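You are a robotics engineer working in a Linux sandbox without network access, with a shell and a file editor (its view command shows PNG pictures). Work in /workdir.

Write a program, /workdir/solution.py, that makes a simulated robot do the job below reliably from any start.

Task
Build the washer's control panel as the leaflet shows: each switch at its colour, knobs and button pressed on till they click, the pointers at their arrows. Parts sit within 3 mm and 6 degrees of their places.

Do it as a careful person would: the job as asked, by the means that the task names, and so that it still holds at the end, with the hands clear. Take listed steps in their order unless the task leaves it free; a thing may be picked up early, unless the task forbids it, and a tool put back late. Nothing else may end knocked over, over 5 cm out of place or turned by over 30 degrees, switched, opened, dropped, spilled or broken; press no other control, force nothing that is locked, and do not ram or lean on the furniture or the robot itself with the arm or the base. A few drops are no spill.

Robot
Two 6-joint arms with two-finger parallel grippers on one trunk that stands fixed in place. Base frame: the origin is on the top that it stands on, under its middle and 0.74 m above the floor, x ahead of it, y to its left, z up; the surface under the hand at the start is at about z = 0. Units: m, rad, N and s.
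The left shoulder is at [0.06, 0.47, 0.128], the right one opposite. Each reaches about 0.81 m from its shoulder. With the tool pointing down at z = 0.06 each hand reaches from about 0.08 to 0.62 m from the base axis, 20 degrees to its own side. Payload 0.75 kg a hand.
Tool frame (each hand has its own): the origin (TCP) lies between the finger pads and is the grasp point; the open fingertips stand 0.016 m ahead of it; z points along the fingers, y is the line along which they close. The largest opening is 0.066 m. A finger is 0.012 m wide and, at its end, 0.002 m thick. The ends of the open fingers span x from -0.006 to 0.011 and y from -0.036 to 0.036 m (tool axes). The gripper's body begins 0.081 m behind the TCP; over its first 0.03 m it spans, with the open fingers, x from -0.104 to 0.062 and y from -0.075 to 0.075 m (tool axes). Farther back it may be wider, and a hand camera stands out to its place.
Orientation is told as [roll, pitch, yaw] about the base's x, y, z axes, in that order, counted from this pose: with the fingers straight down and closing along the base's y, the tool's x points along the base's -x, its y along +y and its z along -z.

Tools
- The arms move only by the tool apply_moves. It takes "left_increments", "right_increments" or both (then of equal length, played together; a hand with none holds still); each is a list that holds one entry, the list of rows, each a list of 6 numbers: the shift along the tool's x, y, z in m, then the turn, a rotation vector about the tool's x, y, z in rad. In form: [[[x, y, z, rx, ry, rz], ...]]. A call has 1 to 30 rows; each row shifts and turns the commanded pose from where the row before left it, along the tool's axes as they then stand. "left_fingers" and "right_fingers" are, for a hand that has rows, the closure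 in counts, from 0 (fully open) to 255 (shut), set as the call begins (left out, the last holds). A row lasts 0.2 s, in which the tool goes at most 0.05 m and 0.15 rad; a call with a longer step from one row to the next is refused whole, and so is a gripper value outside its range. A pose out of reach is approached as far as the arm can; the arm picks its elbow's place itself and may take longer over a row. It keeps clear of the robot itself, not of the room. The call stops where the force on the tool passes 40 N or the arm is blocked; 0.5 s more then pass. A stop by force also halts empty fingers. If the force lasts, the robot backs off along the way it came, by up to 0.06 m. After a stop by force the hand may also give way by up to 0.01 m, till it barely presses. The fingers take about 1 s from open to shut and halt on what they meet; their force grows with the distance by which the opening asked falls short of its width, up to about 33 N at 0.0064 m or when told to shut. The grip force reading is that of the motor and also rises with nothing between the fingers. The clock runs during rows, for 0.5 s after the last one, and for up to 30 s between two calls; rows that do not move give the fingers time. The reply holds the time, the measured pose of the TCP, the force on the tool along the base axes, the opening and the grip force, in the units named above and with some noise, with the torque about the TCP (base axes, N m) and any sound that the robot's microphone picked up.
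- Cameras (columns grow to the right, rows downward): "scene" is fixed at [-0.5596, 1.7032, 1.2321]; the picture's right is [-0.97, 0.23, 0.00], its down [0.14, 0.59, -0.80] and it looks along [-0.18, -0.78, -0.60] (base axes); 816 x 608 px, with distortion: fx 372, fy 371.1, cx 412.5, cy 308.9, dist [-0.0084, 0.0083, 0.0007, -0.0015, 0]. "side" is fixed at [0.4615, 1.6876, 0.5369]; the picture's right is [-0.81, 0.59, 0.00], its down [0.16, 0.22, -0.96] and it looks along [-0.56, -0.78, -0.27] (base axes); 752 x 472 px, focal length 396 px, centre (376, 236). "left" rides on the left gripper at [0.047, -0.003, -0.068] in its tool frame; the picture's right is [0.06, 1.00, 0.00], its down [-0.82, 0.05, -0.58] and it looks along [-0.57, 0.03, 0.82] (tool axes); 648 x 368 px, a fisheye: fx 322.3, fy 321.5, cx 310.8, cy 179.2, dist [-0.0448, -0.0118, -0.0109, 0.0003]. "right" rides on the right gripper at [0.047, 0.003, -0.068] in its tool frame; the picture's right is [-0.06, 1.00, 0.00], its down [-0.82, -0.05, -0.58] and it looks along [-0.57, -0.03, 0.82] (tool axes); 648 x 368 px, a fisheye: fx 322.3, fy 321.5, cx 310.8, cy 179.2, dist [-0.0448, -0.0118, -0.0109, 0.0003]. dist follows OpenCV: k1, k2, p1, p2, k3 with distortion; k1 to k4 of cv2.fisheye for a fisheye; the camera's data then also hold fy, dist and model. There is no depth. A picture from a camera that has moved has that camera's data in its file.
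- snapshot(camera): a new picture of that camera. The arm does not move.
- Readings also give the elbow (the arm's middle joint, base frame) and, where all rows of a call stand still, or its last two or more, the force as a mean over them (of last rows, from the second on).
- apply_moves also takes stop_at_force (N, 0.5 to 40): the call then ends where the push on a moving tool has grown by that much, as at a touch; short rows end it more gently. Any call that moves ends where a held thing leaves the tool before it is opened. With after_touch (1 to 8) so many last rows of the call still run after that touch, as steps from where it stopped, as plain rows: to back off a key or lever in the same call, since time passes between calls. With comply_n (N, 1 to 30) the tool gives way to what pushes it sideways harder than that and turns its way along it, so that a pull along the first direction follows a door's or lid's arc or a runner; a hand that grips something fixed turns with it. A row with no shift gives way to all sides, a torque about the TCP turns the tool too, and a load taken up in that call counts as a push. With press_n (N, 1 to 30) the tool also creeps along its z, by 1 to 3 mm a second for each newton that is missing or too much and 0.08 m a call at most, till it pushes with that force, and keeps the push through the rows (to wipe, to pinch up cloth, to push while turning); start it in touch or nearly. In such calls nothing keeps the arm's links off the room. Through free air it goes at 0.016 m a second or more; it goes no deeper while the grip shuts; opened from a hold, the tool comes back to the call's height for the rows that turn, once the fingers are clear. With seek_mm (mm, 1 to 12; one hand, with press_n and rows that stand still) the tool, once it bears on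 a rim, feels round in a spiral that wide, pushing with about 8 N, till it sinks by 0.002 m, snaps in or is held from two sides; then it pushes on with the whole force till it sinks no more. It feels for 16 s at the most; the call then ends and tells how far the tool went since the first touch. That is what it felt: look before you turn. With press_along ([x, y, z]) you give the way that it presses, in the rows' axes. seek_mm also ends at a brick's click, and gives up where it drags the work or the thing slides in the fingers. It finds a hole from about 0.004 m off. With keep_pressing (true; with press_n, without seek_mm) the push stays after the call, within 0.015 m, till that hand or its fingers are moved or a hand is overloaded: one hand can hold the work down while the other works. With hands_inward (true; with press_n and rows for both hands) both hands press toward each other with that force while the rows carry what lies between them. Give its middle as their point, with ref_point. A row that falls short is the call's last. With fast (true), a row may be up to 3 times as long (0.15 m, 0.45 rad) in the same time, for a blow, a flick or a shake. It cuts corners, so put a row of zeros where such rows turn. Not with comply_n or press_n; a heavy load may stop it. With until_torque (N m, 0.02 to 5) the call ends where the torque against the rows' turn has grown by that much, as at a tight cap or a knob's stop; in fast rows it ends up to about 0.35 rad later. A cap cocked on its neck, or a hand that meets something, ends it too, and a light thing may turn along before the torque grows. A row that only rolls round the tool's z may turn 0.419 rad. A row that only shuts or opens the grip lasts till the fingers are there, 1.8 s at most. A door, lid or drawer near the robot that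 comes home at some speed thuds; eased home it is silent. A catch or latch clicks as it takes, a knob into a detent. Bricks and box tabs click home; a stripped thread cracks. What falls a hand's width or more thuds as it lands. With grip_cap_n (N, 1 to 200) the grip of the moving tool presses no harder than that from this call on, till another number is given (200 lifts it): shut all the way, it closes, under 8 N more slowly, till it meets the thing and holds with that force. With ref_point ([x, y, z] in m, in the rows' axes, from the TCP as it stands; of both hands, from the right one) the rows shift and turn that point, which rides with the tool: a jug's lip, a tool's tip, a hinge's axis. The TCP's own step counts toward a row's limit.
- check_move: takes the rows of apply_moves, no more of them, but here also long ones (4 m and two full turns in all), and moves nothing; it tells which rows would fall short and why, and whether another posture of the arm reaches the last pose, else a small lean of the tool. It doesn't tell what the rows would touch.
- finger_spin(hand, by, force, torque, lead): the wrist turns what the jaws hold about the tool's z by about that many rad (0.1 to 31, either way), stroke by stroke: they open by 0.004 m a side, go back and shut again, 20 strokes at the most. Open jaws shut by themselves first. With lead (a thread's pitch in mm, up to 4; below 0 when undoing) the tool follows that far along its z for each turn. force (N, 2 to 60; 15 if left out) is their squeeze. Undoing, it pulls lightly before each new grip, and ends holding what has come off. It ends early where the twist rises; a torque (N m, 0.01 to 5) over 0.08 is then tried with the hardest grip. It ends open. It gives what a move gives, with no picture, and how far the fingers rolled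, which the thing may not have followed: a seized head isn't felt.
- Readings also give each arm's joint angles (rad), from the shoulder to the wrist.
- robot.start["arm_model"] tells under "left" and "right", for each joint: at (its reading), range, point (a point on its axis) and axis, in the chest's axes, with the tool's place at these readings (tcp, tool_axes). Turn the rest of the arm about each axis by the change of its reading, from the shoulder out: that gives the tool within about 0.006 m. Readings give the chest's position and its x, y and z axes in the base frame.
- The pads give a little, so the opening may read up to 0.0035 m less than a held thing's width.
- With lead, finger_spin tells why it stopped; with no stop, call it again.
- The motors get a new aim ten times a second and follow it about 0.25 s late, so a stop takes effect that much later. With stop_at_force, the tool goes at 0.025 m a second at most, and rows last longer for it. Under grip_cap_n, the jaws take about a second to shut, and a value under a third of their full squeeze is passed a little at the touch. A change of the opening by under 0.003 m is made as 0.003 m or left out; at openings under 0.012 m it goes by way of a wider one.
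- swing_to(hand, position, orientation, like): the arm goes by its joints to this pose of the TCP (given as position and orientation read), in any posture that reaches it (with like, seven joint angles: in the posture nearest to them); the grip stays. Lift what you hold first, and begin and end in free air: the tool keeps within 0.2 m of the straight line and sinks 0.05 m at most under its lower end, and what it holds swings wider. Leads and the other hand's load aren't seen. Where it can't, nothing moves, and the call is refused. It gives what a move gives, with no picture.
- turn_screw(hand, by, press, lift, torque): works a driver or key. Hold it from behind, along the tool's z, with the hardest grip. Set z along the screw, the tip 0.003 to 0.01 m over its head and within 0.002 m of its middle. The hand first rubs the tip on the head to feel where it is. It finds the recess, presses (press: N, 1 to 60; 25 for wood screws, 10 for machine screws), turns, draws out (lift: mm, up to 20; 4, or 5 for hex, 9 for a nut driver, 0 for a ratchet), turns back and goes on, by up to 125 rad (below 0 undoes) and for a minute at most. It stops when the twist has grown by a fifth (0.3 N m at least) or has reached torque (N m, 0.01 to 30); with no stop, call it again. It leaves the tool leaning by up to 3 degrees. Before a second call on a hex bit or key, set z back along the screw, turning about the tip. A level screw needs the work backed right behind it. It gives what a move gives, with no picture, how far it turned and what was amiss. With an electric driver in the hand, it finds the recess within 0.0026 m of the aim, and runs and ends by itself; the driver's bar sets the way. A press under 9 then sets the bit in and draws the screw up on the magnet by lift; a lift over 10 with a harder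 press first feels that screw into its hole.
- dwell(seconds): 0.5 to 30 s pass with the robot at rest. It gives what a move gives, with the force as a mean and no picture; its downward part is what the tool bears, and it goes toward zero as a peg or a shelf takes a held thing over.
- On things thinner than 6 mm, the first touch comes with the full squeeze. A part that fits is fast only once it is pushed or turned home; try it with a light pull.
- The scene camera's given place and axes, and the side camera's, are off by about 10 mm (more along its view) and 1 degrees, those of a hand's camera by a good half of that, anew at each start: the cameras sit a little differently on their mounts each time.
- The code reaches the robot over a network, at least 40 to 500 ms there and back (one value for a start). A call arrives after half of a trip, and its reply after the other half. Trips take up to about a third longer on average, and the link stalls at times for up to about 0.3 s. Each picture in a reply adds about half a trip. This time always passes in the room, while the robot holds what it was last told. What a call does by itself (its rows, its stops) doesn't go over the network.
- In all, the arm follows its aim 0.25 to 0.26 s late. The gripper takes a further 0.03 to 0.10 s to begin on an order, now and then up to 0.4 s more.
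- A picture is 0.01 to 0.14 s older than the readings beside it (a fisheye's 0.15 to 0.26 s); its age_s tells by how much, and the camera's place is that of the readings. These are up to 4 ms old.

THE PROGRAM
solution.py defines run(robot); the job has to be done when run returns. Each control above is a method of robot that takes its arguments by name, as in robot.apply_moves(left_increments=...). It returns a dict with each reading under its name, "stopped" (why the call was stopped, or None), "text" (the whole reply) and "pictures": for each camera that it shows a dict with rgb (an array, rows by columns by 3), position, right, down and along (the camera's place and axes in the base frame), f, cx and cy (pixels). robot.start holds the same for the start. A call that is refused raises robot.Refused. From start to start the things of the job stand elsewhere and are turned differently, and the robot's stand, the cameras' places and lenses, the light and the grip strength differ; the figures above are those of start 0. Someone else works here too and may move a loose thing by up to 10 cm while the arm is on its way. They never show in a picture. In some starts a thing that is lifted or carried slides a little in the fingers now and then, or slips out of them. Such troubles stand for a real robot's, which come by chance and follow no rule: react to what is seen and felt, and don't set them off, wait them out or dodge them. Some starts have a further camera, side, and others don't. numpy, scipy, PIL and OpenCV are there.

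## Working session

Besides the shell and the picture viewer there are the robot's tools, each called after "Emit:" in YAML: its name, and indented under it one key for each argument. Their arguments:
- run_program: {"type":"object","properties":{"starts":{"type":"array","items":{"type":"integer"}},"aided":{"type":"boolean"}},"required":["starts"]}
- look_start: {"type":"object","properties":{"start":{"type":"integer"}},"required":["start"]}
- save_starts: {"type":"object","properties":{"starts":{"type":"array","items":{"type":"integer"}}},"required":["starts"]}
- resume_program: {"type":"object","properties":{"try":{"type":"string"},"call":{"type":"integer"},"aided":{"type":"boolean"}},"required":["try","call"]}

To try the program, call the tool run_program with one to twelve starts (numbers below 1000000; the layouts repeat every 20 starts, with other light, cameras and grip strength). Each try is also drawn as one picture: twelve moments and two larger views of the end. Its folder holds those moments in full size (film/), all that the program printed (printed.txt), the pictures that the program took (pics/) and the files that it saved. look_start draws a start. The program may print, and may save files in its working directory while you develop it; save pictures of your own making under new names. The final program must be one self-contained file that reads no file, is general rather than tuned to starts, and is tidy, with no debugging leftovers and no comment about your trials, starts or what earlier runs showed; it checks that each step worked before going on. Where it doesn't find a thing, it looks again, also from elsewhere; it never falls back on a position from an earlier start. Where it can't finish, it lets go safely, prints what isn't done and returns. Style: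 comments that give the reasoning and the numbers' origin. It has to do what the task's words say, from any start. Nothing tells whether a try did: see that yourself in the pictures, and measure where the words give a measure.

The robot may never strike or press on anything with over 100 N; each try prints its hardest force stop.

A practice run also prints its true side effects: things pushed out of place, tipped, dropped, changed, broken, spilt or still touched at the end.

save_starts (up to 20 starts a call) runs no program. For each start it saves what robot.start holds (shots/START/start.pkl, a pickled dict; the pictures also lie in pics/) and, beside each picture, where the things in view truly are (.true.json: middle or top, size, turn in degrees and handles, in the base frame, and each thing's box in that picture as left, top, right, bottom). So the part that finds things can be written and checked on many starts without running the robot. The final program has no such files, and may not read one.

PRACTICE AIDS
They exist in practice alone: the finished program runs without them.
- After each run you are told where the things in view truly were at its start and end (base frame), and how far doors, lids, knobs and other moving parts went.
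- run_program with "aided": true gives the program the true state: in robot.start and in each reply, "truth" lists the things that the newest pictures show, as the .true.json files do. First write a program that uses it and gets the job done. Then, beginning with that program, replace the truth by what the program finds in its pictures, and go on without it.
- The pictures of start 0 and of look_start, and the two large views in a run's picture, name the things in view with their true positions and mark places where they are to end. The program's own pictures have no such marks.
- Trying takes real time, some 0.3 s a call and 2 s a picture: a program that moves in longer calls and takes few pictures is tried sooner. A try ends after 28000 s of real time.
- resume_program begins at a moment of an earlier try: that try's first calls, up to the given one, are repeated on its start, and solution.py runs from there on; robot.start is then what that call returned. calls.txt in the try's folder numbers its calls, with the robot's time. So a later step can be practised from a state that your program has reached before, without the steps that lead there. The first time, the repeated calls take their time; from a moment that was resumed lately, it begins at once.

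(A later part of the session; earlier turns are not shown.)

```bash
cd /workdir; cat > summ.py <<'E'
import json,glob,pickle
for s in range(20):
    th={}
    for f in glob.glob(f'shots/{s}/pics/*.true.json'):
        for t in json.load(open(f))['things']:
            th[(t['name'],tuple(t['centre']))]=t
    d=pickle.load(open(f'shots/{s}/start.pkl','rb'))
    print('==',s,list(d['pictures']),d['left_position'],d['right_position'],d['chest position'], d['left_orientation'], d['right_orientation'])
    for k,t in sorted(th.items()):
        print('   %-20s'%t['name'],t['centre'],t['size'],t['yaw'],t['tilt'],t.get('handles',''))
E
python3 summ.py
```

```text
== 0 ['scene', 'right', 'left', 'side'] [0.3281, 0.1339, 0.2172] [0.332, -0.1228, 0.2613] [0.0001, -0.0001, 0.1281] [0.009, 0.007, 0.0] [-0.009, 0.007, 0.002]
   beige knob tray      [0.306, -0.215, 0.007] [0.25, 0.31, 0.014] -92.0 0 
   beige switch tray    [0.324, 0.387, 0.006] [0.25, 0.31, 0.012] -91.0 0 
   black switch         [0.388, 0.326, 0.026] [0.028, 0.034, 0.043] -87.0 0 
   blue switch          [0.39, 0.447, 0.026] [0.028, 0.034, 0.043] -83.0 0 
   green switch         [0.297, 0.314, 0.026] [0.02, 0.034, 0.043] -122.0 0 
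   large knob           [0.308, -0.17, 0.014] [0.037, 0.037, 0.02] -77.0 0 
   panel chassis        [0.234, 0.089, 0.021] [0.276, 0.092, 0.042] -87.0 0 
   panel leaflet        [0.592, 0.09, 0.133] [0.42, 0.193, 0.265] -90.0 0 
   printed fascia       [0.39, -0.3, 0.025] [0.28, 0.084, 0.021] 165.0 0 [[0.38, -0.338, 0.027]]
   red switch           [0.334, 0.395, 0.026] [0.028, 0.034, 0.043] 27.0 0 
   small knob           [0.229, -0.193, 0.014] [0.029, 0.029, 0.02] 173.0 0 
   small knob           [0.253, -0.138, 0.014] [0.029, 0.029, 0.02] -132.0 0 
   small knob           [0.361, -0.179, 0.014] [0.029, 0.029, 0.02] 86.0 0 
   start button         [0.42, -0.174, 0.012] [0.022, 0.022, 0.016] -92.0 0 
   yellow switch        [0.22, 0.364, 0.026] [0.028, 0.034, 0.043] -4.0 0 
== 1 ['scene', 'right', 'left', 'side'] [0.3313, 0.1249, 0.216] [0.3216, -0.1484, 0.2174] [0.0001, -0.0001, 0.128] [0.012, 0.009, -0.002] [-0.009, 0.007, 0.002]
   beige knob tray      [0.382, -0.265, 0.007] [0.25, 0.31, 0.014] -90.0 0 
   beige switch tray    [0.361, 0.337, 0.006] [0.25, 0.31, 0.012] -91.0 0 
   black switch         [0.404, 0.323, 0.026] [0.028, 0.034, 0.043] -58.0 0 
   blue switch          [0.427, 0.397, 0.026] [0.028, 0.034, 0.043] -83.0 0 
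   green switch         [0.283, 0.227, 0.026] [0.02, 0.034, 0.043] 89.0 0 
   large knob           [0.376, -0.09, 0.01] [0.037, 0.037, 0.02] -136.0 0 
   panel chassis        [0.349, 0.04, 0.021] [0.276, 0.092, 0.042] 167.0 0 
   panel leaflet        [0.642, 0.04, 0.133] [0.42, 0.193, 0.265] -90.0 0 
   printed fascia       [0.448, -0.365, 0.024] [0.28, 0.084, 0.021] -149.0 1 [[0.468, -0.398, 0.027]]
   red switch           [0.337, 0.374, 0.026] [0.028, 0.034, 0.043] -57.0 0 
   small knob           [0.291, -0.094, 0.01] [0.029, 0.029, 0.02] 116.0 0 
   small knob           [0.331, -0.158, 0.014] [0.029, 0.029, 0.02] 85.0 0 
   small knob           [0.435, -0.176, 0.014] [0.029, 0.029, 0.02] 6.0 0 
   start button         [0.494, -0.22, 0.012] [0.022, 0.022, 0.016] -90.0 0 
   yellow switch        [0.282, 0.369, 0.026] [0.028, 0.034, 0.043] -77.0 0 
== 2 ['scene', 'right', 'left', 'side'] [0.2899, 0.0115, 0.2145] [0.3245, -0.2635, 0.2759] [0.0, -0.0001, 0.1281] [0.014, 0.007, 0.0] [-0.005, 0.009, 0.002]
   beige knob tray      [0.332, -0.315, 0.007] [0.25, 0.31, 0.014] -90.0 0 
   beige switch tray    [0.332, 0.295, 0.006] [0.25, 0.31, 0.012] -90.0 0 
   black switch         [0.379, 0.146, 0.022] [0.028, 0.034, 0.043] 99.0 0 
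   blue switch          [0.397, 0.356, 0.026] [0.028, 0.034, 0.043] -82.0 0 
   green switch         [0.216, 0.206, 0.026] [0.02, 0.034, 0.043] 143.0 0 
   large knob           [0.332, -0.27, 0.014] [0.037, 0.037, 0.02] -75.0 0 
   panel chassis        [0.296, -0.066, 0.021] [0.276, 0.092, 0.042] 4.0 0 
   panel leaflet        [0.592, -0.01, 0.133] [0.42, 0.193, 0.265] -90.0 0 
   printed fascia       [0.332, -0.381, 0.025] [0.28, 0.084, 0.021] 0.0 0 [[0.332, -0.342, 0.027]]
   red switch           [0.329, 0.282, 0.026] [0.028, 0.034, 0.043] 86.0 0 
   small knob           [0.22, -0.27, 0.014] [0.029, 0.029, 0.02] -65.0 0 
   small knob           [0.28, -0.269, 0.014] [0.029, 0.029, 0.02] 179.0 0 
   small knob           [0.395, -0.291, 0.014] [0.029, 0.029, 0.02] 86.0 0 
   start button         [0.444, -0.27, 0.012] [0.022, 0.022, 0.016] -90.0 0 
   yellow switch        [0.251, 0.292, 0.026] [0.028, 0.034, 0.043] 95.0 0 
== 3 ['scene', 'right', 'left', 'side'] [0.3366, 0.1106, 0.2162] [0.3097, -0.1712, 0.2458] [-0.0002, 0.0001, 0.1282] [0.009, 0.005, 0.0] [-0.007, 0.009, 0.002]
   beige knob tray      [0.332, -0.215, 0.007] [0.25, 0.31, 0.014] -90.0 0 
   beige switch tray    [0.332, 0.395, 0.006] [0.25, 0.31, 0.012] -90.0 0 
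   black switch         [0.387, 0.248, 0.022] [0.028, 0.034, 0.043] -37.0 0 
   blue switch          [0.397, 0.456, 0.026] [0.028, 0.034, 0.043] -82.0 0 
   green switch         [0.222, 0.317, 0.026] [0.02, 0.034, 0.043] -172.0 0 
   large knob           [0.361, -0.233, 0.014] [0.037, 0.037, 0.02] 172.0 0 
   panel chassis        [0.235, 0.12, 0.021] [0.276, 0.092, 0.042] 16.0 0 
   panel leaflet        [0.592, 0.09, 0.133] [0.42, 0.193, 0.265] -90.0 0 
   printed fascia       [0.274, -0.334, 0.024] [0.28, 0.084, 0.021] -174.0 14 [[0.279, -0.372, 0.017]]
   red switch           [0.337, 0.366, 0.026] [0.028, 0.034, 0.043] 11.0 0 
   small knob           [0.231, -0.187, 0.014] [0.029, 0.029, 0.02] -122.0 0 
   small knob           [0.255, -0.11, 0.014] [0.029, 0.029, 0.02] 47.0 0 
   small knob           [0.398, -0.041, 0.01] [0.029, 0.029, 0.02] -78.0 0 
   start button         [0.444, -0.17, 0.012] [0.022, 0.022, 0.016] -90.0 0 
   yellow switch        [0.252, 0.426, 0.026] [0.028, 0.034, 0.043] -76.0 0 
== 4 ['scene', 'right', 'left', 'side'] [0.2958, 0.196, 0.3113] [0.3373, -0.1077, 0.216] [0.0001, -0.0, 0.128] [0.009, 0.005, 0.0] [-0.011, 0.007, 0.002]
   beige knob tray      [0.332, -0.215, 0.007] [0.25, 0.31, 0.014] -90.0 0 
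   beige switch tray    [0.332, 0.395, 0.006] [0.25, 0.31, 0.012] -90.0 0 
   black switch         [0.407, 0.361, 0.026] [0.028, 0.034, 0.043] 115.0 0 
   blue switch          [0.397, 0.456, 0.026] [0.028, 0.034, 0.043] -82.0 0 
   green switch         [0.224, 0.309, 0.026] [0.02, 0.034, 0.043] -38.0 0 
   large knob           [0.345, -0.199, 0.014] [0.037, 0.037, 0.02] -72.0 0 
   panel chassis        [0.258, 0.15, 0.021] [0.276, 0.092, 0.042] 12.0 0 
   panel leaflet        [0.592, 0.09, 0.133] [0.42, 0.193, 0.265] -90.0 0 
   printed fascia       [0.332, -0.281, 0.025] [0.28, 0.084, 0.021] 0.0 0 [[0.332, -0.242, 0.027]]
   red switch           [0.327, 0.394, 0.026] [0.028, 0.034, 0.043] -100.0 0 
   small knob           [0.22, -0.17, 0.014] [0.029, 0.029, 0.02] -65.0 0 
   small knob           [0.276, -0.14, 0.014] [0.029, 0.029, 0.02] -130.0 0 
   small knob           [0.367, -0.037, 0.01] [0.029, 0.029, 0.02] 170.0 0 
   start button         [0.444, -0.17, 0.012] [0.022, 0.022, 0.016] -90.0 0 
   yellow switch        [0.271, 0.417, 0.026] [0.028, 0.034, 0.043] -81.0 0 
== 5 ['scene', 'right', 'left', 'side'] [0.3206, 0.1514, 0.2699] [0.3134, -0.1652, 0.2793] [0.0001, 0.0002, 0.128] [0.01, 0.007, 0.0] [-0.005, 0.007, 0.003]
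   beige knob tray      [0.309, -0.233, 0.007] [0.25, 0.31, 0.014] -88.0 0 
   beige switch tray    [0.324, 0.39, 0.006] [0.25, 0.31, 0.012] -93.0 0 
   black switch         [0.346, 0.291, 0.026] [0.028, 0.034, 0.043] -108.0 0 
   blue switch          [0.391, 0.447, 0.026] [0.028, 0.034, 0.043] -85.0 0 
   green switch         [0.227, 0.308, 0.026] [0.02, 0.034, 0.043] -121.0 0 
   large knob           [0.296, -0.219, 0.014] [0.037, 0.037, 0.02] -7.0 0 
   panel chassis        [0.242, 0.111, 0.021] [0.276, 0.092, 0.042] -157.0 0 
   panel leaflet        [0.592, 0.09, 0.133] [0.42, 0.193, 0.265] -90.0 0 
   printed fascia       [0.426, -0.32, 0.024] [0.28, 0.084, 0.021] 0.0 2 [[0.426, -0.281, 0.026]]
   red switch           [0.326, 0.401, 0.026] [0.028, 0.034, 0.043] -90.0 0 
   small knob           [0.25, -0.161, 0.014] [0.029, 0.029, 0.02] -128.0 0 
   small knob           [0.283, -0.056, 0.01] [0.029, 0.029, 0.02] 124.0 0 
   small knob           [0.369, -0.193, 0.014] [0.029, 0.029, 0.02] -147.0 0 
   start button         [0.419, -0.184, 0.012] [0.022, 0.022, 0.016] -88.0 0 
   yellow switch        [0.214, 0.419, 0.026] [0.028, 0.034, 0.043] 134.0 0 
== 6 ['scene', 'right', 'left', 'side'] [0.3492, 0.0627, 0.2139] [0.2774, -0.2205, 0.3264] [0.0, 0.0, 0.1279] [0.012, 0.009, 0.0] [-0.005, 0.007, 0.0]
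   beige knob tray      [0.361, -0.338, 0.007] [0.25, 0.31, 0.014] -94.0 0 
   beige switch tray    [0.373, 0.303, 0.006] [0.25, 0.31, 0.012] -87.0 0 
   black switch         [0.457, 0.12, 0.022] [0.028, 0.034, 0.043] 124.0 0 
   blue switch          [0.435, 0.367, 0.026] [0.028, 0.034, 0.043] -79.0 0 
   green switch         [0.353, 0.205, 0.026] [0.02, 0.034, 0.043] 63.0 0 
   large knob           [0.363, -0.293, 0.014] [0.037, 0.037, 0.02] -79.0 0 
   panel chassis        [0.341, -0.004, 0.021] [0.276, 0.092, 0.042] -94.0 0 
   panel leaflet        [0.642, -0.01, 0.133] [0.42, 0.193, 0.265] -90.0 0 
   printed fascia       [0.395, -0.46, 0.025] [0.28, 0.084, 0.021] -3.0 0 [[0.397, -0.421, 0.027]]
   red switch           [0.386, 0.316, 0.026] [0.028, 0.034, 0.043] -70.0 0 
   small knob           [0.272, -0.31, 0.014] [0.029, 0.029, 0.02] 71.0 0 
   small knob           [0.309, -0.26, 0.014] [0.029, 0.029, 0.02] -134.0 0 
   small knob           [0.421, -0.267, 0.014] [0.029, 0.029, 0.02] -34.0 0 
   start button         [0.475, -0.3, 0.012] [0.022, 0.022, 0.016] -94.0 0 
   yellow switch        [0.302, 0.342, 0.026] [0.028, 0.034, 0.043] -82.0 0 
== 7 ['scene', 'right', 'left', 'side'] [0.3426, 0.0898, 0.216] [0.3991, -0.2802, 0.2176] [-0.0, -0.0001, 0.128] [0.011, 0.008, 0.002] [-0.007, 0.009, 0.0]
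   beige knob tray      [0.382, -0.265, 0.007] [0.25, 0.31, 0.014] -90.0 0 
   beige switch tray    [0.368, 0.363, 0.006] [0.25, 0.31, 0.012] -90.0 0 
   black switch         [0.433, 0.304, 0.026] [0.028, 0.034, 0.043] -86.0 0 
   blue switch          [0.433, 0.424, 0.026] [0.028, 0.034, 0.043] -82.0 0 
   green switch         [0.282, 0.197, 0.022] [0.02, 0.034, 0.043] 33.0 0 
   large knob           [0.385, -0.26, 0.014] [0.037, 0.037, 0.02] 29.0 0 
   panel chassis        [0.303, -0.029, 0.021] [0.276, 0.092, 0.042] 180.0 0 
   panel leaflet        [0.642, 0.04, 0.133] [0.42, 0.193, 0.265] -90.0 0 
   printed fascia       [0.328, -0.41, 0.021] [0.28, 0.084, 0.021] 22.0 7 [[0.314, -0.374, 0.028]]
   red switch           [0.34, 0.343, 0.026] [0.028, 0.034, 0.043] 121.0 0 
   small knob           [0.271, -0.207, 0.014] [0.029, 0.029, 0.02] 47.0 0 
   small knob           [0.326, -0.19, 0.014] [0.029, 0.029, 0.02] -130.0 0 
   small knob           [0.451, -0.185, 0.014] [0.029, 0.029, 0.02] -18.0 0 
   start button         [0.494, -0.22, 0.012] [0.022, 0.022, 0.016] -90.0 0 
   yellow switch        [0.288, 0.394, 0.026] [0.028, 0.034, 0.043] -76.0 0 
== 8 ['scene', 'right', 'left', 'side'] [0.3239, 0.1444, 0.2163] [0.3108, -0.1692, 0.2915] [0.0, 0.0, 0.1279] [0.01, 0.009, -0.002] [-0.007, 0.007, 0.0]
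   beige knob tray      [0.332, -0.215, 0.007] [0.25, 0.31, 0.014] -90.0 0 
   beige switch tray    [0.332, 0.395, 0.006] [0.25, 0.31, 0.012] -90.0 0 
   black switch         [0.361, 0.306, 0.026] [0.028, 0.034, 0.043] -119.0 0 
   blue switch          [0.397, 0.456, 0.026] [0.028, 0.034, 0.043] -82.0 0 
   green switch         [0.233, 0.229, 0.022] [0.02, 0.034, 0.043] 145.0 0 
   large knob           [0.332, -0.17, 0.014] [0.037, 0.037, 0.02] -75.0 0 
   panel chassis        [0.281, 0.073, 0.021] [0.276, 0.092, 0.042] -147.0 0 
   panel leaflet        [0.596, 0.097, 0.133] [0.42, 0.193, 0.265] -91.0 0 
   printed fascia       [0.376, -0.331, 0.025] [0.28, 0.084, 0.021] -13.0 0 [[0.385, -0.293, 0.027]]
   red switch           [0.327, 0.394, 0.026] [0.028, 0.034, 0.043] -100.0 0 
   small knob           [0.22, -0.17, 0.014] [0.029, 0.029, 0.02] -65.0 0 
   small knob           [0.276, -0.14, 0.014] [0.029, 0.029, 0.02] -130.0 0 
   small knob           [0.397, -0.185, 0.014] [0.029, 0.029, 0.02] -110.0 0 
   start button         [0.444, -0.17, 0.012] [0.022, 0.022, 0.016] -90.0 0 
   yellow switch        [0.258, 0.408, 0.026] [0.028, 0.034, 0.043] 91.0 0 
== 9 ['scene', 'right', 'left', 'side'] [0.3326, 0.1227, 0.2166] [0.3162, -0.1578, 0.2405] [-0.0, 0.0001, 0.128] [0.009, 0.008, -0.004] [-0.006, 0.007, 0.0]
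   beige knob tray      [0.332, -0.215, 0.007] [0.25, 0.31, 0.014] -90.0 0 
   beige switch tray    [0.332, 0.395, 0.006] [0.25, 0.31, 0.012] -90.0 0 
   black switch         [0.397, 0.335, 0.026] [0.028, 0.034, 0.043] -86.0 0 
   blue switch          [0.397, 0.456, 0.026] [0.028, 0.034, 0.043] -82.0 0 
   green switch         [0.224, 0.327, 0.026] [0.02, 0.034, 0.043] -73.0 0 
   large knob           [0.332, -0.17, 0.014] [0.037, 0.037, 0.02] -75.0 0 
   panel chassis        [0.29, 0.099, 0.021] [0.276, 0.092, 0.042] -40.0 0 
   panel leaflet        [0.592, 0.09, 0.133] [0.42, 0.193, 0.265] -90.0 0 
   printed fascia       [0.389, -0.313, 0.025] [0.28, 0.084, 0.021] 17.0 0 [[0.377, -0.276, 0.027]]
   red switch           [0.331, 0.353, 0.026] [0.028, 0.034, 0.043] -100.0 0 
   small knob           [0.22, -0.17, 0.014] [0.029, 0.029, 0.02] -65.0 0 
   small knob           [0.276, -0.14, 0.014] [0.029, 0.029, 0.02] -130.0 0 
   small knob           [0.359, -0.119, 0.014] [0.029, 0.029, 0.02] 108.0 0 
   start button         [0.444, -0.17, 0.012] [0.022, 0.022, 0.016] -90.0 0 
   yellow switch        [0.303, 0.42, 0.026] [0.028, 0.034, 0.043] -52.0 0 
== 10 ['scene', 'right', 'left', 'side'] [0.3757, 0.1838, 0.2168] [0.3314, -0.1251, 0.2167] [-0.0001, 0.0001, 0.1281] [0.009, 0.008, -0.002] [-0.009, 0.009, 0.002]
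   beige knob tray      [0.332, -0.215, 0.007] [0.25, 0.31, 0.014] -90.0 0 
   beige switch tray    [0.322, 0.389, 0.006] [0.25, 0.31, 0.012] -93.0 0 
   black switch         [0.354, 0.3, 0.026] [0.028, 0.034, 0.043] -67.0 0 
   blue switch          [0.391, 0.446, 0.026] [0.028, 0.034, 0.043] -85.0 0 
   green switch         [0.24, 0.343, 0.026] [0.02, 0.034, 0.043] -99.0 0 
   large knob           [0.332, -0.17, 0.014] [0.037, 0.037, 0.02] -75.0 0 
   panel chassis        [0.296, 0.063, 0.021] [0.276, 0.092, 0.042] 12.0 0 
   panel leaflet        [0.592, 0.09, 0.133] [0.42, 0.193, 0.265] -90.0 0 
   printed fascia       [0.319, -0.312, 0.025] [0.28, 0.084, 0.021] 14.0 0 [[0.31, -0.274, 0.027]]
   red switch           [0.317, 0.389, 0.026] [0.028, 0.034, 0.043] -103.0 0 
   small knob           [0.22, -0.17, 0.014] [0.029, 0.029, 0.02] -65.0 0 
   small knob           [0.276, -0.14, 0.014] [0.029, 0.029, 0.02] -130.0 0 
   small knob           [0.355, -0.115, 0.014] [0.029, 0.029, 0.02] 30.0 0 
   start button         [0.444, -0.17, 0.012] [0.022, 0.022, 0.016] -90.0 0 
   yellow switch        [0.215, 0.422, 0.026] [0.028, 0.034, 0.043] 150.0 0 
== 11 ['scene', 'right', 'left', 'side'] [0.329, 0.1314, 0.2171] [0.3266, -0.1371, 0.2565] [0.0001, -0.0, 0.1281] [0.009, 0.007, -0.002] [-0.007, 0.007, 0.002]
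   beige knob tray      [0.313, -0.212, 0.007] [0.25, 0.31, 0.014] -86.0 0 
   beige switch tray    [0.332, 0.395, 0.006] [0.25, 0.31, 0.012] -90.0 0 
   black switch         [0.373, 0.292, 0.026] [0.028, 0.034, 0.043] -76.0 0 
   blue switch          [0.397, 0.456, 0.026] [0.028, 0.034, 0.043] -82.0 0 
   green switch         [0.228, 0.314, 0.026] [0.02, 0.034, 0.043] 87.0 0 
   large knob           [0.31, -0.167, 0.014] [0.037, 0.037, 0.02] -71.0 0 
   panel chassis        [0.342, 0.082, 0.021] [0.276, 0.092, 0.042] -45.0 0 
   panel leaflet        [0.592, 0.09, 0.133] [0.42, 0.193, 0.265] -90.0 0 
   printed fascia       [0.317, -0.278, 0.025] [0.28, 0.084, 0.021] 4.0 0 [[0.315, -0.239, 0.027]]
   red switch           [0.333, 0.425, 0.026] [0.028, 0.034, 0.043] 25.0 0 
   small knob           [0.221, -0.194, 0.014] [0.029, 0.029, 0.02] 5.0 0 
   small knob           [0.253, -0.141, 0.014] [0.029, 0.029, 0.02] -126.0 0 
   small knob           [0.368, -0.102, 0.014] [0.029, 0.029, 0.02] 146.0 0 
   start button         [0.422, -0.16, 0.012] [0.022, 0.022, 0.016] -86.0 0 
   yellow switch        [0.217, 0.363, 0.026] [0.028, 0.034, 0.043] 123.0 0 
== 12 ['scene', 'right', 'left', 'side'] [0.3242, 0.1434, 0.2169] [0.3267, -0.1374, 0.2168] [0.0002, 0.0001, 0.128] [0.009, 0.006, -0.002] [-0.01, 0.007, -0.002]
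   beige knob tray      [0.323, -0.213, 0.007] [0.25, 0.31, 0.014] -91.0 0 
   beige switch tray    [0.332, 0.395, 0.006] [0.25, 0.31, 0.012] -90.0 0 
   black switch         [0.394, 0.222, 0.022] [0.028, 0.034, 0.043] -71.0 0 
   blue switch          [0.397, 0.456, 0.026] [0.028, 0.034, 0.043] -82.0 0 
   green switch         [0.224, 0.227, 0.022] [0.02, 0.034, 0.043] -19.0 0 
   large knob           [0.324, -0.168, 0.014] [0.037, 0.037, 0.02] -76.0 0 
   panel chassis        [0.31, 0.048, 0.021] [0.276, 0.092, 0.042] 27.0 0 
   panel leaflet        [0.592, 0.09, 0.133] [0.42, 0.193, 0.265] -90.0 0 
   printed fascia       [0.323, -0.279, 0.025] [0.28, 0.084, 0.021] -1.0 0 [[0.323, -0.24, 0.027]]
   red switch           [0.337, 0.374, 0.026] [0.028, 0.034, 0.043] 34.0 0 
   small knob           [0.236, -0.195, 0.014] [0.029, 0.029, 0.02] 61.0 0 
   small knob           [0.268, -0.137, 0.014] [0.029, 0.029, 0.02] -131.0 0 
   small knob           [0.402, -0.118, 0.014] [0.029, 0.029, 0.02] 33.0 0 
   start button         [0.436, -0.169, 0.012] [0.022, 0.022, 0.016] -91.0 0 
   yellow switch        [0.252, 0.426, 0.026] [0.028, 0.034, 0.043] -76.0 0 
== 13 ['scene', 'right', 'left', 'side'] [0.3181, 0.1563, 0.2402] [0.3341, -0.1176, 0.2452] [-0.0, 0.0, 0.1279] [0.01, 0.007, 0.002] [-0.01, 0.007, 0.002]
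   beige knob tray      [0.382, -0.215, 0.007] [0.25, 0.31, 0.014] -90.0 0 
   beige switch tray    [0.374, 0.39, 0.006] [0.25, 0.31, 0.012] -87.0 0 
   black switch         [0.456, 0.303, 0.026] [0.028, 0.034, 0.043] -115.0 0 
   blue switch          [0.436, 0.455, 0.026] [0.028, 0.034, 0.043] -79.0 0 
   green switch         [0.274, 0.283, 0.026] [0.02, 0.034, 0.043] 93.0 0 
   large knob           [0.385, -0.197, 0.014] [0.037, 0.037, 0.02] -119.0 0 
   panel chassis        [0.36, 0.106, 0.021] [0.276, 0.092, 0.042] -24.0 0 
   panel leaflet        [0.648, 0.093, 0.133] [0.42, 0.193, 0.265] -90.0 0 
   printed fascia       [0.382, -0.281, 0.025] [0.28, 0.084, 0.021] 0.0 0 [[0.382, -0.242, 0.027]]
   red switch           [0.391, 0.37, 0.026] [0.028, 0.034, 0.043] -12.0 0 
   small knob           [0.303, -0.206, 0.014] [0.029, 0.029, 0.02] -52.0 0 
   small knob           [0.327, -0.109, 0.014] [0.029, 0.029, 0.02] 111.0 0 
   small knob           [0.45, -0.055, 0.01] [0.029, 0.029, 0.02] -110.0 0 
   start button         [0.494, -0.17, 0.012] [0.022, 0.022, 0.016] -90.0 0 
   yellow switch        [0.277, 0.346, 0.026] [0.028, 0.034, 0.043] -149.0 0 
== 14 ['scene', 'right', 'left', 'side'] [0.3282, 0.1335, 0.2167] [0.3711, -0.1932, 0.2173] [0.0002, 0.0, 0.128] [0.01, 0.007, 0.0] [-0.009, 0.007, 0.0]
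   beige knob tray      [0.332, -0.215, 0.007] [0.25, 0.31, 0.014] -90.0 0 
   beige switch tray    [0.327, 0.396, 0.006] [0.25, 0.31, 0.012] -91.0 0 
   black switch         [0.404, 0.288, 0.026] [0.028, 0.034, 0.043] 124.0 0 
   blue switch          [0.392, 0.456, 0.026] [0.028, 0.034, 0.043] -83.0 0 
   green switch         [0.248, 0.292, 0.026] [0.02, 0.034, 0.043] 113.0 0 
   large knob           [0.332, -0.17, 0.014] [0.037, 0.037, 0.02] -75.0 0 
   panel chassis        [0.353, 0.112, 0.021] [0.276, 0.092, 0.042] 129.0 0 
   panel leaflet        [0.592, 0.09, 0.133] [0.42, 0.193, 0.265] -90.0 0 
   printed fascia       [0.278, -0.335, 0.024] [0.28, 0.084, 0.021] 162.0 9 [[0.265, -0.372, 0.02]]
   red switch           [0.307, 0.432, 0.026] [0.028, 0.034, 0.043] 1.0 0 
   small knob           [0.22, -0.17, 0.014] [0.029, 0.029, 0.02] -65.0 0 
   small knob           [0.253, -0.111, 0.014] [0.029, 0.029, 0.02] 175.0 0 
   small knob           [0.357, -0.109, 0.014] [0.029, 0.029, 0.02] -77.0 0 
   start button         [0.444, -0.17, 0.012] [0.022, 0.022, 0.016] -90.0 0 
   yellow switch        [0.247, 0.428, 0.026] [0.028, 0.034, 0.043] -77.0 0 
== 15 ['scene', 'right', 'left', 'side'] [0.3211, 0.1504, 0.2571] [0.3167, -0.1578, 0.2453] [0.0002, -0.0, 0.128] [0.01, 0.009, -0.002] [-0.009, 0.01, 0.002]
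   beige knob tray      [0.382, -0.215, 0.007] [0.25, 0.31, 0.014] -90.0 0 
   beige switch tray    [0.382, 0.395, 0.006] [0.25, 0.31, 0.012] -90.0 0 
   black switch         [0.468, 0.299, 0.026] [0.028, 0.034, 0.043] -75.0 0 
   blue switch          [0.447, 0.456, 0.026] [0.028, 0.034, 0.043] -82.0 0 
   green switch         [0.284, 0.376, 0.026] [0.02, 0.034, 0.043] -64.0 0 
   large knob           [0.427, -0.192, 0.014] [0.037, 0.037, 0.02] 61.0 0 
   panel chassis        [0.373, 0.159, 0.021] [0.276, 0.092, 0.042] 19.0 0 
   panel leaflet        [0.642, 0.09, 0.133] [0.42, 0.193, 0.265] -90.0 0 
   printed fascia       [0.42, -0.335, 0.025] [0.28, 0.084, 0.021] -180.0 22 [[0.42, -0.372, 0.013]]
   red switch           [0.385, 0.395, 0.026] [0.028, 0.034, 0.043] 40.0 0 
   small knob           [0.278, -0.213, 0.014] [0.029, 0.029, 0.02] -53.0 0 
   small knob           [0.424, -0.048, 0.01] [0.029, 0.029, 0.02] 11.0 0 
   small knob           [0.46, -0.11, 0.014] [0.029, 0.029, 0.02] -137.0 0 
   start button         [0.494, -0.17, 0.012] [0.022, 0.022, 0.016] -90.0 0 
   yellow switch        [0.305, 0.444, 0.026] [0.028, 0.034, 0.043] 106.0 0 
== 16 ['scene', 'right', 'left', 'side'] [0.288, 0.0397, 0.2681] [0.419, -0.315, 0.217] [0.0002, -0.0002, 0.1279] [0.012, 0.005, 0.0] [-0.005, 0.01, 0.002]
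   beige knob tray      [0.33, -0.331, 0.007] [0.25, 0.31, 0.014] -89.0 0 
   beige switch tray    [0.311, 0.295, 0.006] [0.25, 0.31, 0.012] -86.0 0 
   black switch         [0.38, 0.24, 0.026] [0.028, 0.034, 0.043] -82.0 0 
   blue switch          [0.372, 0.36, 0.026] [0.028, 0.034, 0.043] -78.0 0 
   green switch         [0.285, 0.188, 0.026] [0.02, 0.034, 0.043] 77.0 0 
   large knob           [0.37, -0.137, 0.01] [0.037, 0.037, 0.02] -48.0 0 
   panel chassis        [0.234, 0.022, 0.021] [0.276, 0.092, 0.042] -12.0 0 
   panel leaflet        [0.592, -0.01, 0.133] [0.42, 0.193, 0.265] -90.0 0 
   printed fascia       [0.409, -0.429, 0.025] [0.28, 0.084, 0.021] -154.0 0 [[0.426, -0.464, 0.027]]
   red switch           [0.307, 0.274, 0.026] [0.028, 0.034, 0.043] -30.0 0 
   small knob           [0.22, -0.244, 0.014] [0.029, 0.029, 0.02] -50.0 0 
   small knob           [0.273, -0.3, 0.014] [0.029, 0.029, 0.02] -18.0 0 
   small knob           [0.385, -0.255, 0.014] [0.029, 0.029, 0.02] -29.0 0 
   start button         [0.441, -0.284, 0.012] [0.022, 0.022, 0.016] -89.0 0 
   yellow switch        [0.235, 0.263, 0.026] [0.028, 0.034, 0.043] -126.0 0 
== 17 ['scene', 'right', 'left', 'side'] [0.3721, 0.1919, 0.217] [0.3409, -0.0976, 0.2509] [0.0001, 0.0003, 0.128] [0.008, 0.008, 0.0] [-0.01, 0.006, 0.002]
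   beige knob tray      [0.332, -0.215, 0.007] [0.25, 0.31, 0.014] -90.0 0 
   beige switch tray    [0.321, 0.411, 0.006] [0.25, 0.31, 0.012] -93.0 0 
   black switch         [0.373, 0.311, 0.026] [0.028, 0.034, 0.043] 83.0 0 
   blue switch          [0.389, 0.468, 0.026] [0.028, 0.034, 0.043] -85.0 0 
   green switch         [0.261, 0.373, 0.026] [0.02, 0.034, 0.043] 18.0 0 
   large knob           [0.33, -0.112, 0.014] [0.037, 0.037, 0.02] 4.0 0 
   panel chassis        [0.231, 0.127, 0.021] [0.276, 0.092, 0.042] 6.0 0 
   panel leaflet        [0.597, 0.106, 0.133] [0.42, 0.193, 0.265] -91.0 0 
   printed fascia       [0.34, -0.32, 0.025] [0.28, 0.084, 0.021] 36.0 0 [[0.317, -0.288, 0.027]]
   red switch           [0.339, 0.411, 0.026] [0.028, 0.034, 0.043] -49.0 0 
   small knob           [0.22, -0.17, 0.014] [0.029, 0.029, 0.02] -65.0 0 
   small knob           [0.276, -0.14, 0.014] [0.029, 0.029, 0.02] -130.0 0 
   small knob           [0.382, -0.114, 0.014] [0.029, 0.029, 0.02] -117.0 0 
   start button         [0.444, -0.17, 0.012] [0.022, 0.022, 0.016] -90.0 0 
   yellow switch        [0.232, 0.431, 0.026] [0.028, 0.034, 0.043] -47.0 0 
== 18 ['scene', 'right', 'left', 'side'] [0.3416, 0.0943, 0.2165] [0.3385, -0.2458, 0.2728] [-0.0001, -0.0001, 0.1281] [0.011, 0.007, 0.0] [-0.007, 0.009, 0.004]
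   beige knob tray      [0.332, -0.265, 0.007] [0.25, 0.31, 0.014] -90.0 0 
   beige switch tray    [0.332, 0.345, 0.006] [0.25, 0.31, 0.012] -90.0 0 
   black switch         [0.359, 0.284, 0.026] [0.028, 0.034, 0.043] 93.0 0 
   blue switch          [0.397, 0.406, 0.026] [0.028, 0.034, 0.043] -82.0 0 
   green switch         [0.278, 0.31, 0.026] [0.02, 0.034, 0.043] 92.0 0 
   large knob           [0.332, -0.22, 0.014] [0.037, 0.037, 0.02] -75.0 0 
   panel chassis        [0.248, 0.032, 0.021] [0.276, 0.092, 0.042] 119.0 0 
   panel leaflet        [0.592, 0.04, 0.133] [0.42, 0.193, 0.265] -90.0 0 
   printed fascia       [0.286, -0.347, 0.025] [0.28, 0.084, 0.021] 167.0 0 [[0.277, -0.385, 0.027]]
   red switch           [0.327, 0.344, 0.026] [0.028, 0.034, 0.043] -100.0 0 
   small knob           [0.225, -0.164, 0.014] [0.029, 0.029, 0.02] -15.0 0 
   small knob           [0.288, -0.164, 0.014] [0.029, 0.029, 0.02] 53.0 0 
   small knob           [0.388, -0.19, 0.014] [0.029, 0.029, 0.02] -30.0 0 
   start button         [0.444, -0.22, 0.012] [0.022, 0.022, 0.016] -90.0 0 
   yellow switch        [0.232, 0.379, 0.026] [0.028, 0.034, 0.043] 115.0 0 
== 19 ['scene', 'right', 'left', 'side'] [0.3867, 0.2937, 0.2177] [0.3464, -0.0754, 0.2156] [0.0, -0.0002, 0.128] [0.007, 0.009, 0.0] [-0.011, 0.009, 0.003]
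   beige knob tray      [0.332, -0.215, 0.007] [0.25, 0.31, 0.014] -90.0 0 
   beige switch tray    [0.332, 0.395, 0.006] [0.25, 0.31, 0.012] -90.0 0 
   black switch         [0.37, 0.327, 0.026] [0.028, 0.034, 0.043] 56.0 0 
   blue switch          [0.397, 0.456, 0.026] [0.028, 0.034, 0.043] -82.0 0 
   green switch         [0.298, 0.304, 0.026] [0.02, 0.034, 0.043] 57.0 0 
   large knob           [0.344, -0.037, 0.01] [0.037, 0.037, 0.02] 10.0 0 
   panel chassis        [0.302, 0.145, 0.021] [0.276, 0.092, 0.042] -13.0 0 
   panel leaflet        [0.601, 0.084, 0.133] [0.42, 0.193, 0.265] -90.0 0 
   printed fascia       [0.399, -0.309, 0.025] [0.28, 0.084, 0.021] 158.0 0 [[0.385, -0.345, 0.027]]
   red switch           [0.327, 0.394, 0.026] [0.028, 0.034, 0.043] -100.0 0 
   small knob           [0.239, -0.052, 0.01] [0.029, 0.029, 0.02] -45.0 0 
   small knob           [0.276, -0.14, 0.014] [0.029, 0.029, 0.02] -130.0 0 
   small knob           [0.394, -0.126, 0.014] [0.029, 0.029, 0.02] 106.0 0 
   start button         [0.444, -0.17, 0.012] [0.022, 0.022, 0.016] -90.0 0 
   yellow switch        [0.243, 0.442, 0.026] [0.028, 0.034, 0.043] 123.0 0 
```

```bash
cd /workdir; mkdir -p v; python3 -c "
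import cv2,pickle,numpy as np
d=pickle.load(open('shots/0/start.pkl','rb'))
P=d['pictures']
a=np.vstack([cv2.resize(P[c]['rgb'][::-1,::-1,::-1],None,fx=2,fy=2,interpolation=cv2.INTER_CUBIC) for c in ('left','right')])
cv2.imwrite('v/a.png',a)
cv2.imwrite('v/b.png',cv2.resize(P['side']['rgb'][120:380,0:320,::-1],None,fx=4,fy=4,interpolation=cv2.INTER_CUBIC))
cv2.imwrite('v/c.png',cv2.resize(P['scene']['rgb'][200:440,0:280,::-1],None,fx=4,fy=4,interpolation=cv2.INTER_CUBIC))
"
```

```text
(no output)
```

View /workdir/v/a.png

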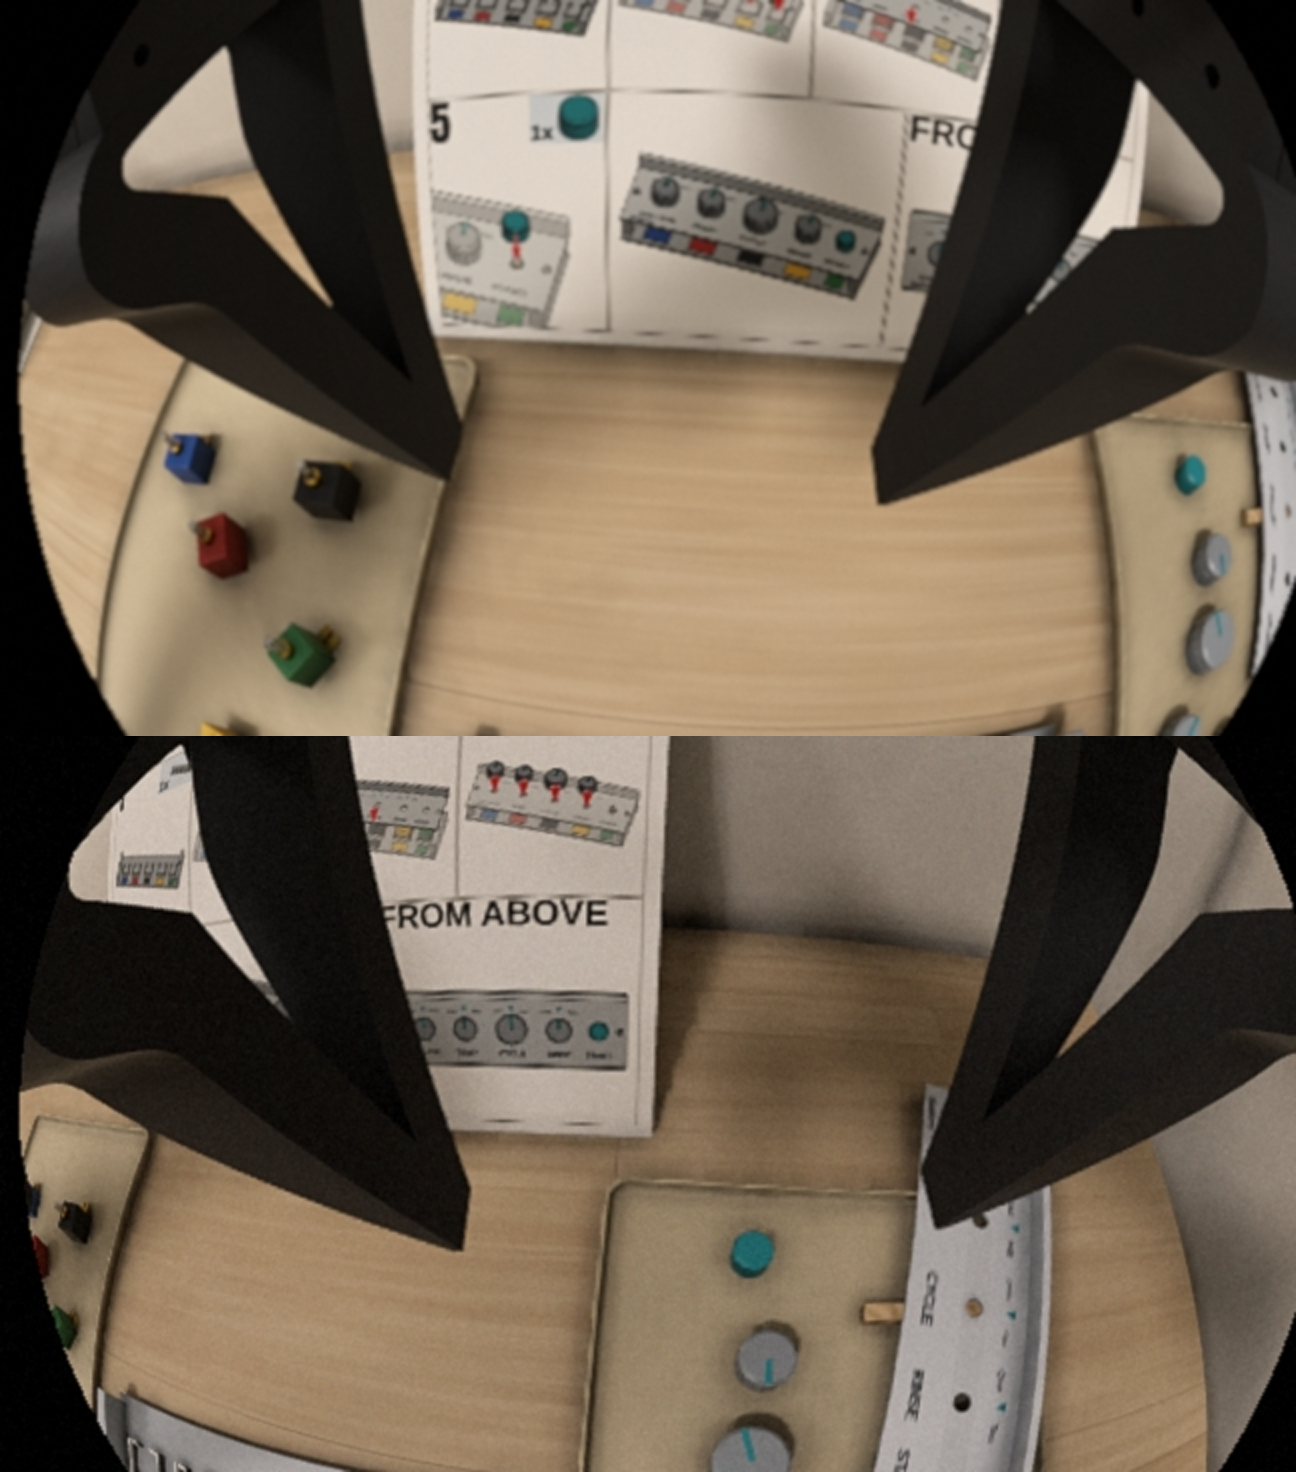

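View /workdir/v/b.png

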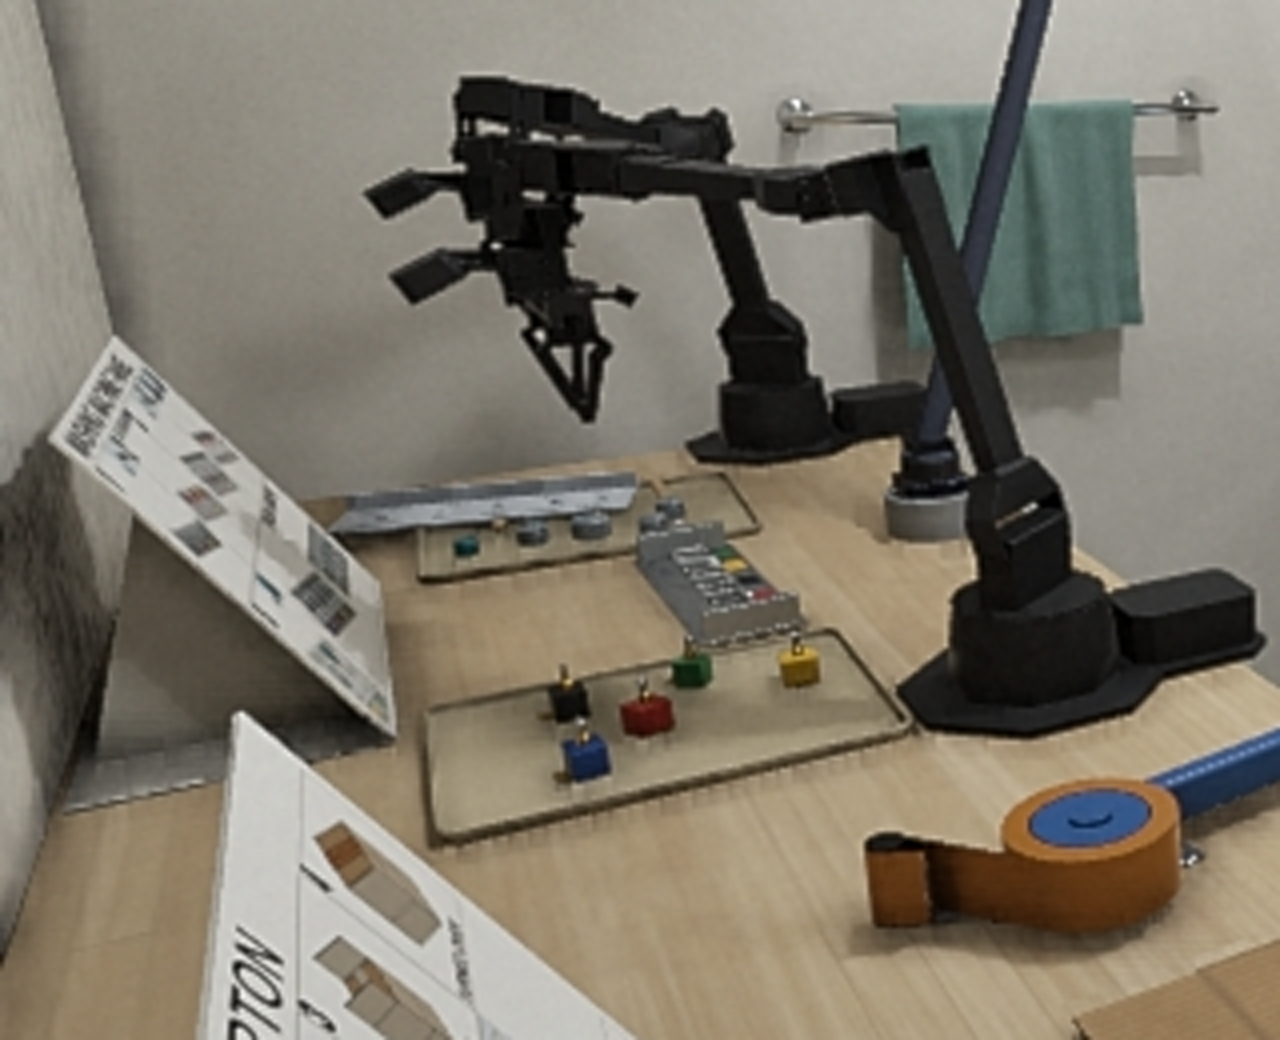

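View /workdir/v/c.png

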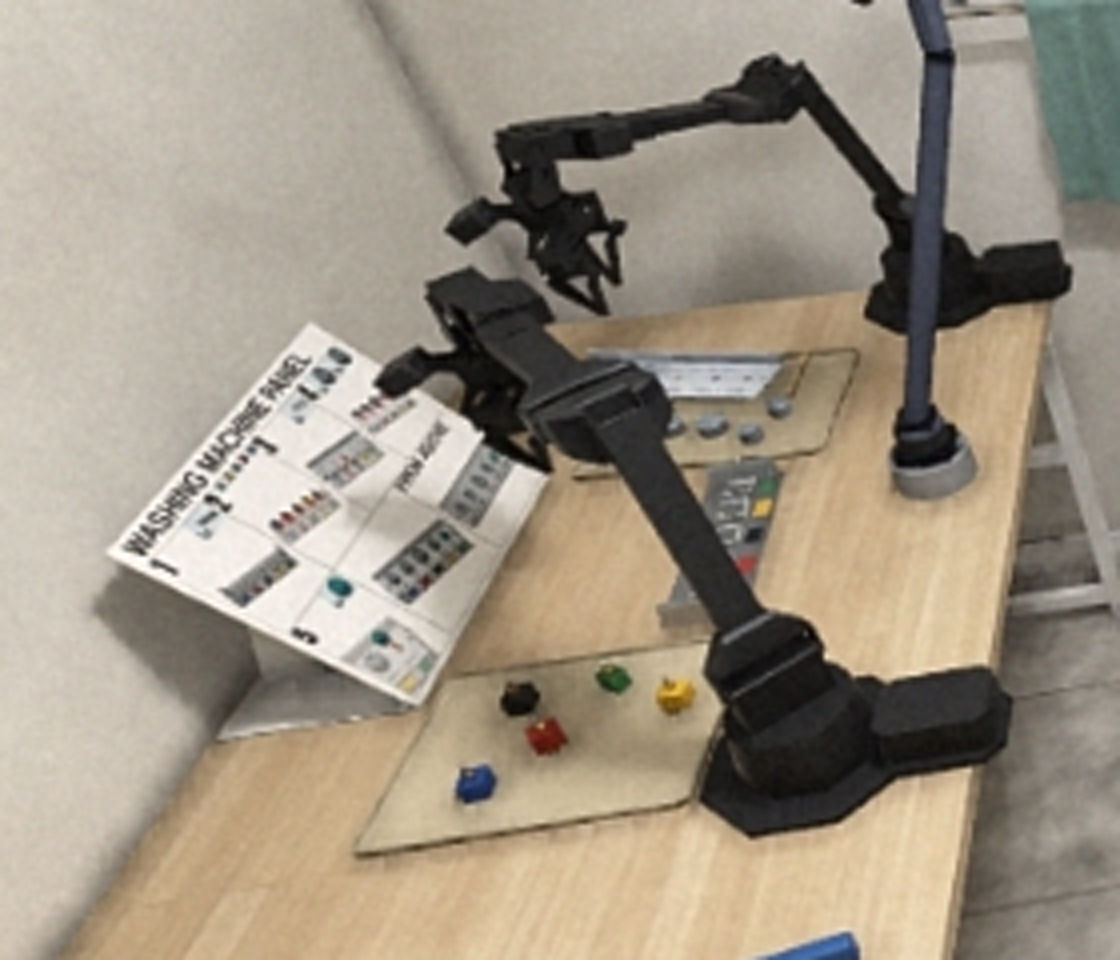

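```bash
cd /workdir; cat > solution.py <<'E'
import numpy as np, pickle, time
from scipy.spatial.transform import Rotation as Rot
R0=np.diag([-1.,1,-1])
def pose(r,h):
    return np.array(r[h+'_position']), Rot.from_euler('xyz',r[h+'_orientation']).as_matrix()@R0
class Bot:
    def __init__(s,robot):
        s.robot=robot; s.r=robot.start; s.log=[]
        s.cmd={h:pose(s.r,h) for h in('left','right')}
    def go(s,h,p,rpy,**kw):
        R=Rot.from_euler('xyz',np.radians(rpy)).as_matrix()@R0
        p0,Ra=s.cmd[h]; p=np.array(p,float)
        rv=Rot.from_matrix(Ra.T@R).as_rotvec()
        n=int(max(1,np.ceil(np.linalg.norm(p-p0)/0.03),np.ceil(np.linalg.norm(rv)/0.12)))
        rows=[];Rc=Ra
        for i in range(n):
            rows.append(list(Rc.T@(p-p0)/n)+list(rv/n)); Rc=Rc@Rot.from_rotvec(rv/n).as_matrix()
        rows+= [[0]*6]*2
        for i in range(0,len(rows),30):
            t=time.time()
            s.r=s.robot.apply_moves(**{h+'_increments':[[[float(x) for x in r] for r in rows[i:i+30]]]},**kw)
        s.cmd[h]=(p,R)
        print('go',h,p,rpy,'->',s.r[h+'_position'],np.degrees(s.r[h+'_orientation']).round(1),s.r[h+'_wrist_force'],s.r['stopped'],list(s.r['pictures']),round(time.time()-t,2), s.r[h+'_joint angles'])
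    def snap(s,c):
        t=time.time()
        r=s.robot.snapshot(camera=c); s.log.append((c,r,dict(s.r))); print('snap',len(s.log)-1,c,list(r.keys()),list(r['pictures']),round(time.time()-t,2))
def run(robot):
    b=Bot(robot)
    print([m for m in dir(robot) if not m.startswith('_')])
    b.go('right',[0.3,-0.28,0.2],[0,0,0]); print(b.r['text']); b.snap('right')
    b.go('left',[0.42,0.09,0.25],[0,-25,0],left_fingers=0); b.snap('left')
    b.go('left',[0.46,0.2,0.25],[0,-25,0]); b.snap('left')
    b.go('left',[0.46,0.0,0.25],[0,-25,0]); b.snap('left')
    b.go('left',[0.45,0.0,0.15],[0,-15,0]); b.snap('left')
    b.go('left',[0.45,0.2,0.15],[0,-15,0]); b.snap('left')
    b.go('left',[0.25,0.09,0.2],[0,0,0]); b.snap('left')
    b.go('left',[0.25,0.09,0.2],[0,25,0]); b.snap('left')
    b.go('left',[0.24,0.09,0.1],[0,25,0]); b.snap('left')
    b.go('left',[0.24,0.17,0.08],[0,25,0]); b.snap('left')
    b.go('left',[0.24,0.0,0.08],[0,25,0]); b.snap('left')
    b.go('left',[0.23,0.09,0.08],[0,0,0]); b.snap('left')
    b.go('left',[0.23,0.09,0.08],[0,0,-90]); b.snap('left')
    b.go('left',[0.33,0.38,0.1],[0,0,0]); b.snap('left')
    b.go('left',[0.297,0.314,0.08],[0,0,0]); b.snap('left')
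    b.go('right',[0.38,-0.3,0.15],[0,20,0]); b.snap('right')
    b.go('right',[0.38,-0.3,0.15],[0,20,70]); b.snap('right')
    b.go('right',[0.38,-0.3,0.08],[0,0,70]); b.snap('right')
    b.go('right',[0.31,-0.17,0.06],[0,0,0]); b.snap('right')
    b.snap('side'); b.snap('scene')
    def clean(r): return {k:({c:dict(p) for c,p in v.items()} if k=='pictures' else v) for k,v in r.items()}
    pickle.dump([(c,clean(r),{k:v for k,v in q.items() if k!='pictures'}) for c,r,q in b.log],open('log.pkl','wb'))
E
```

```text
(no output)
```

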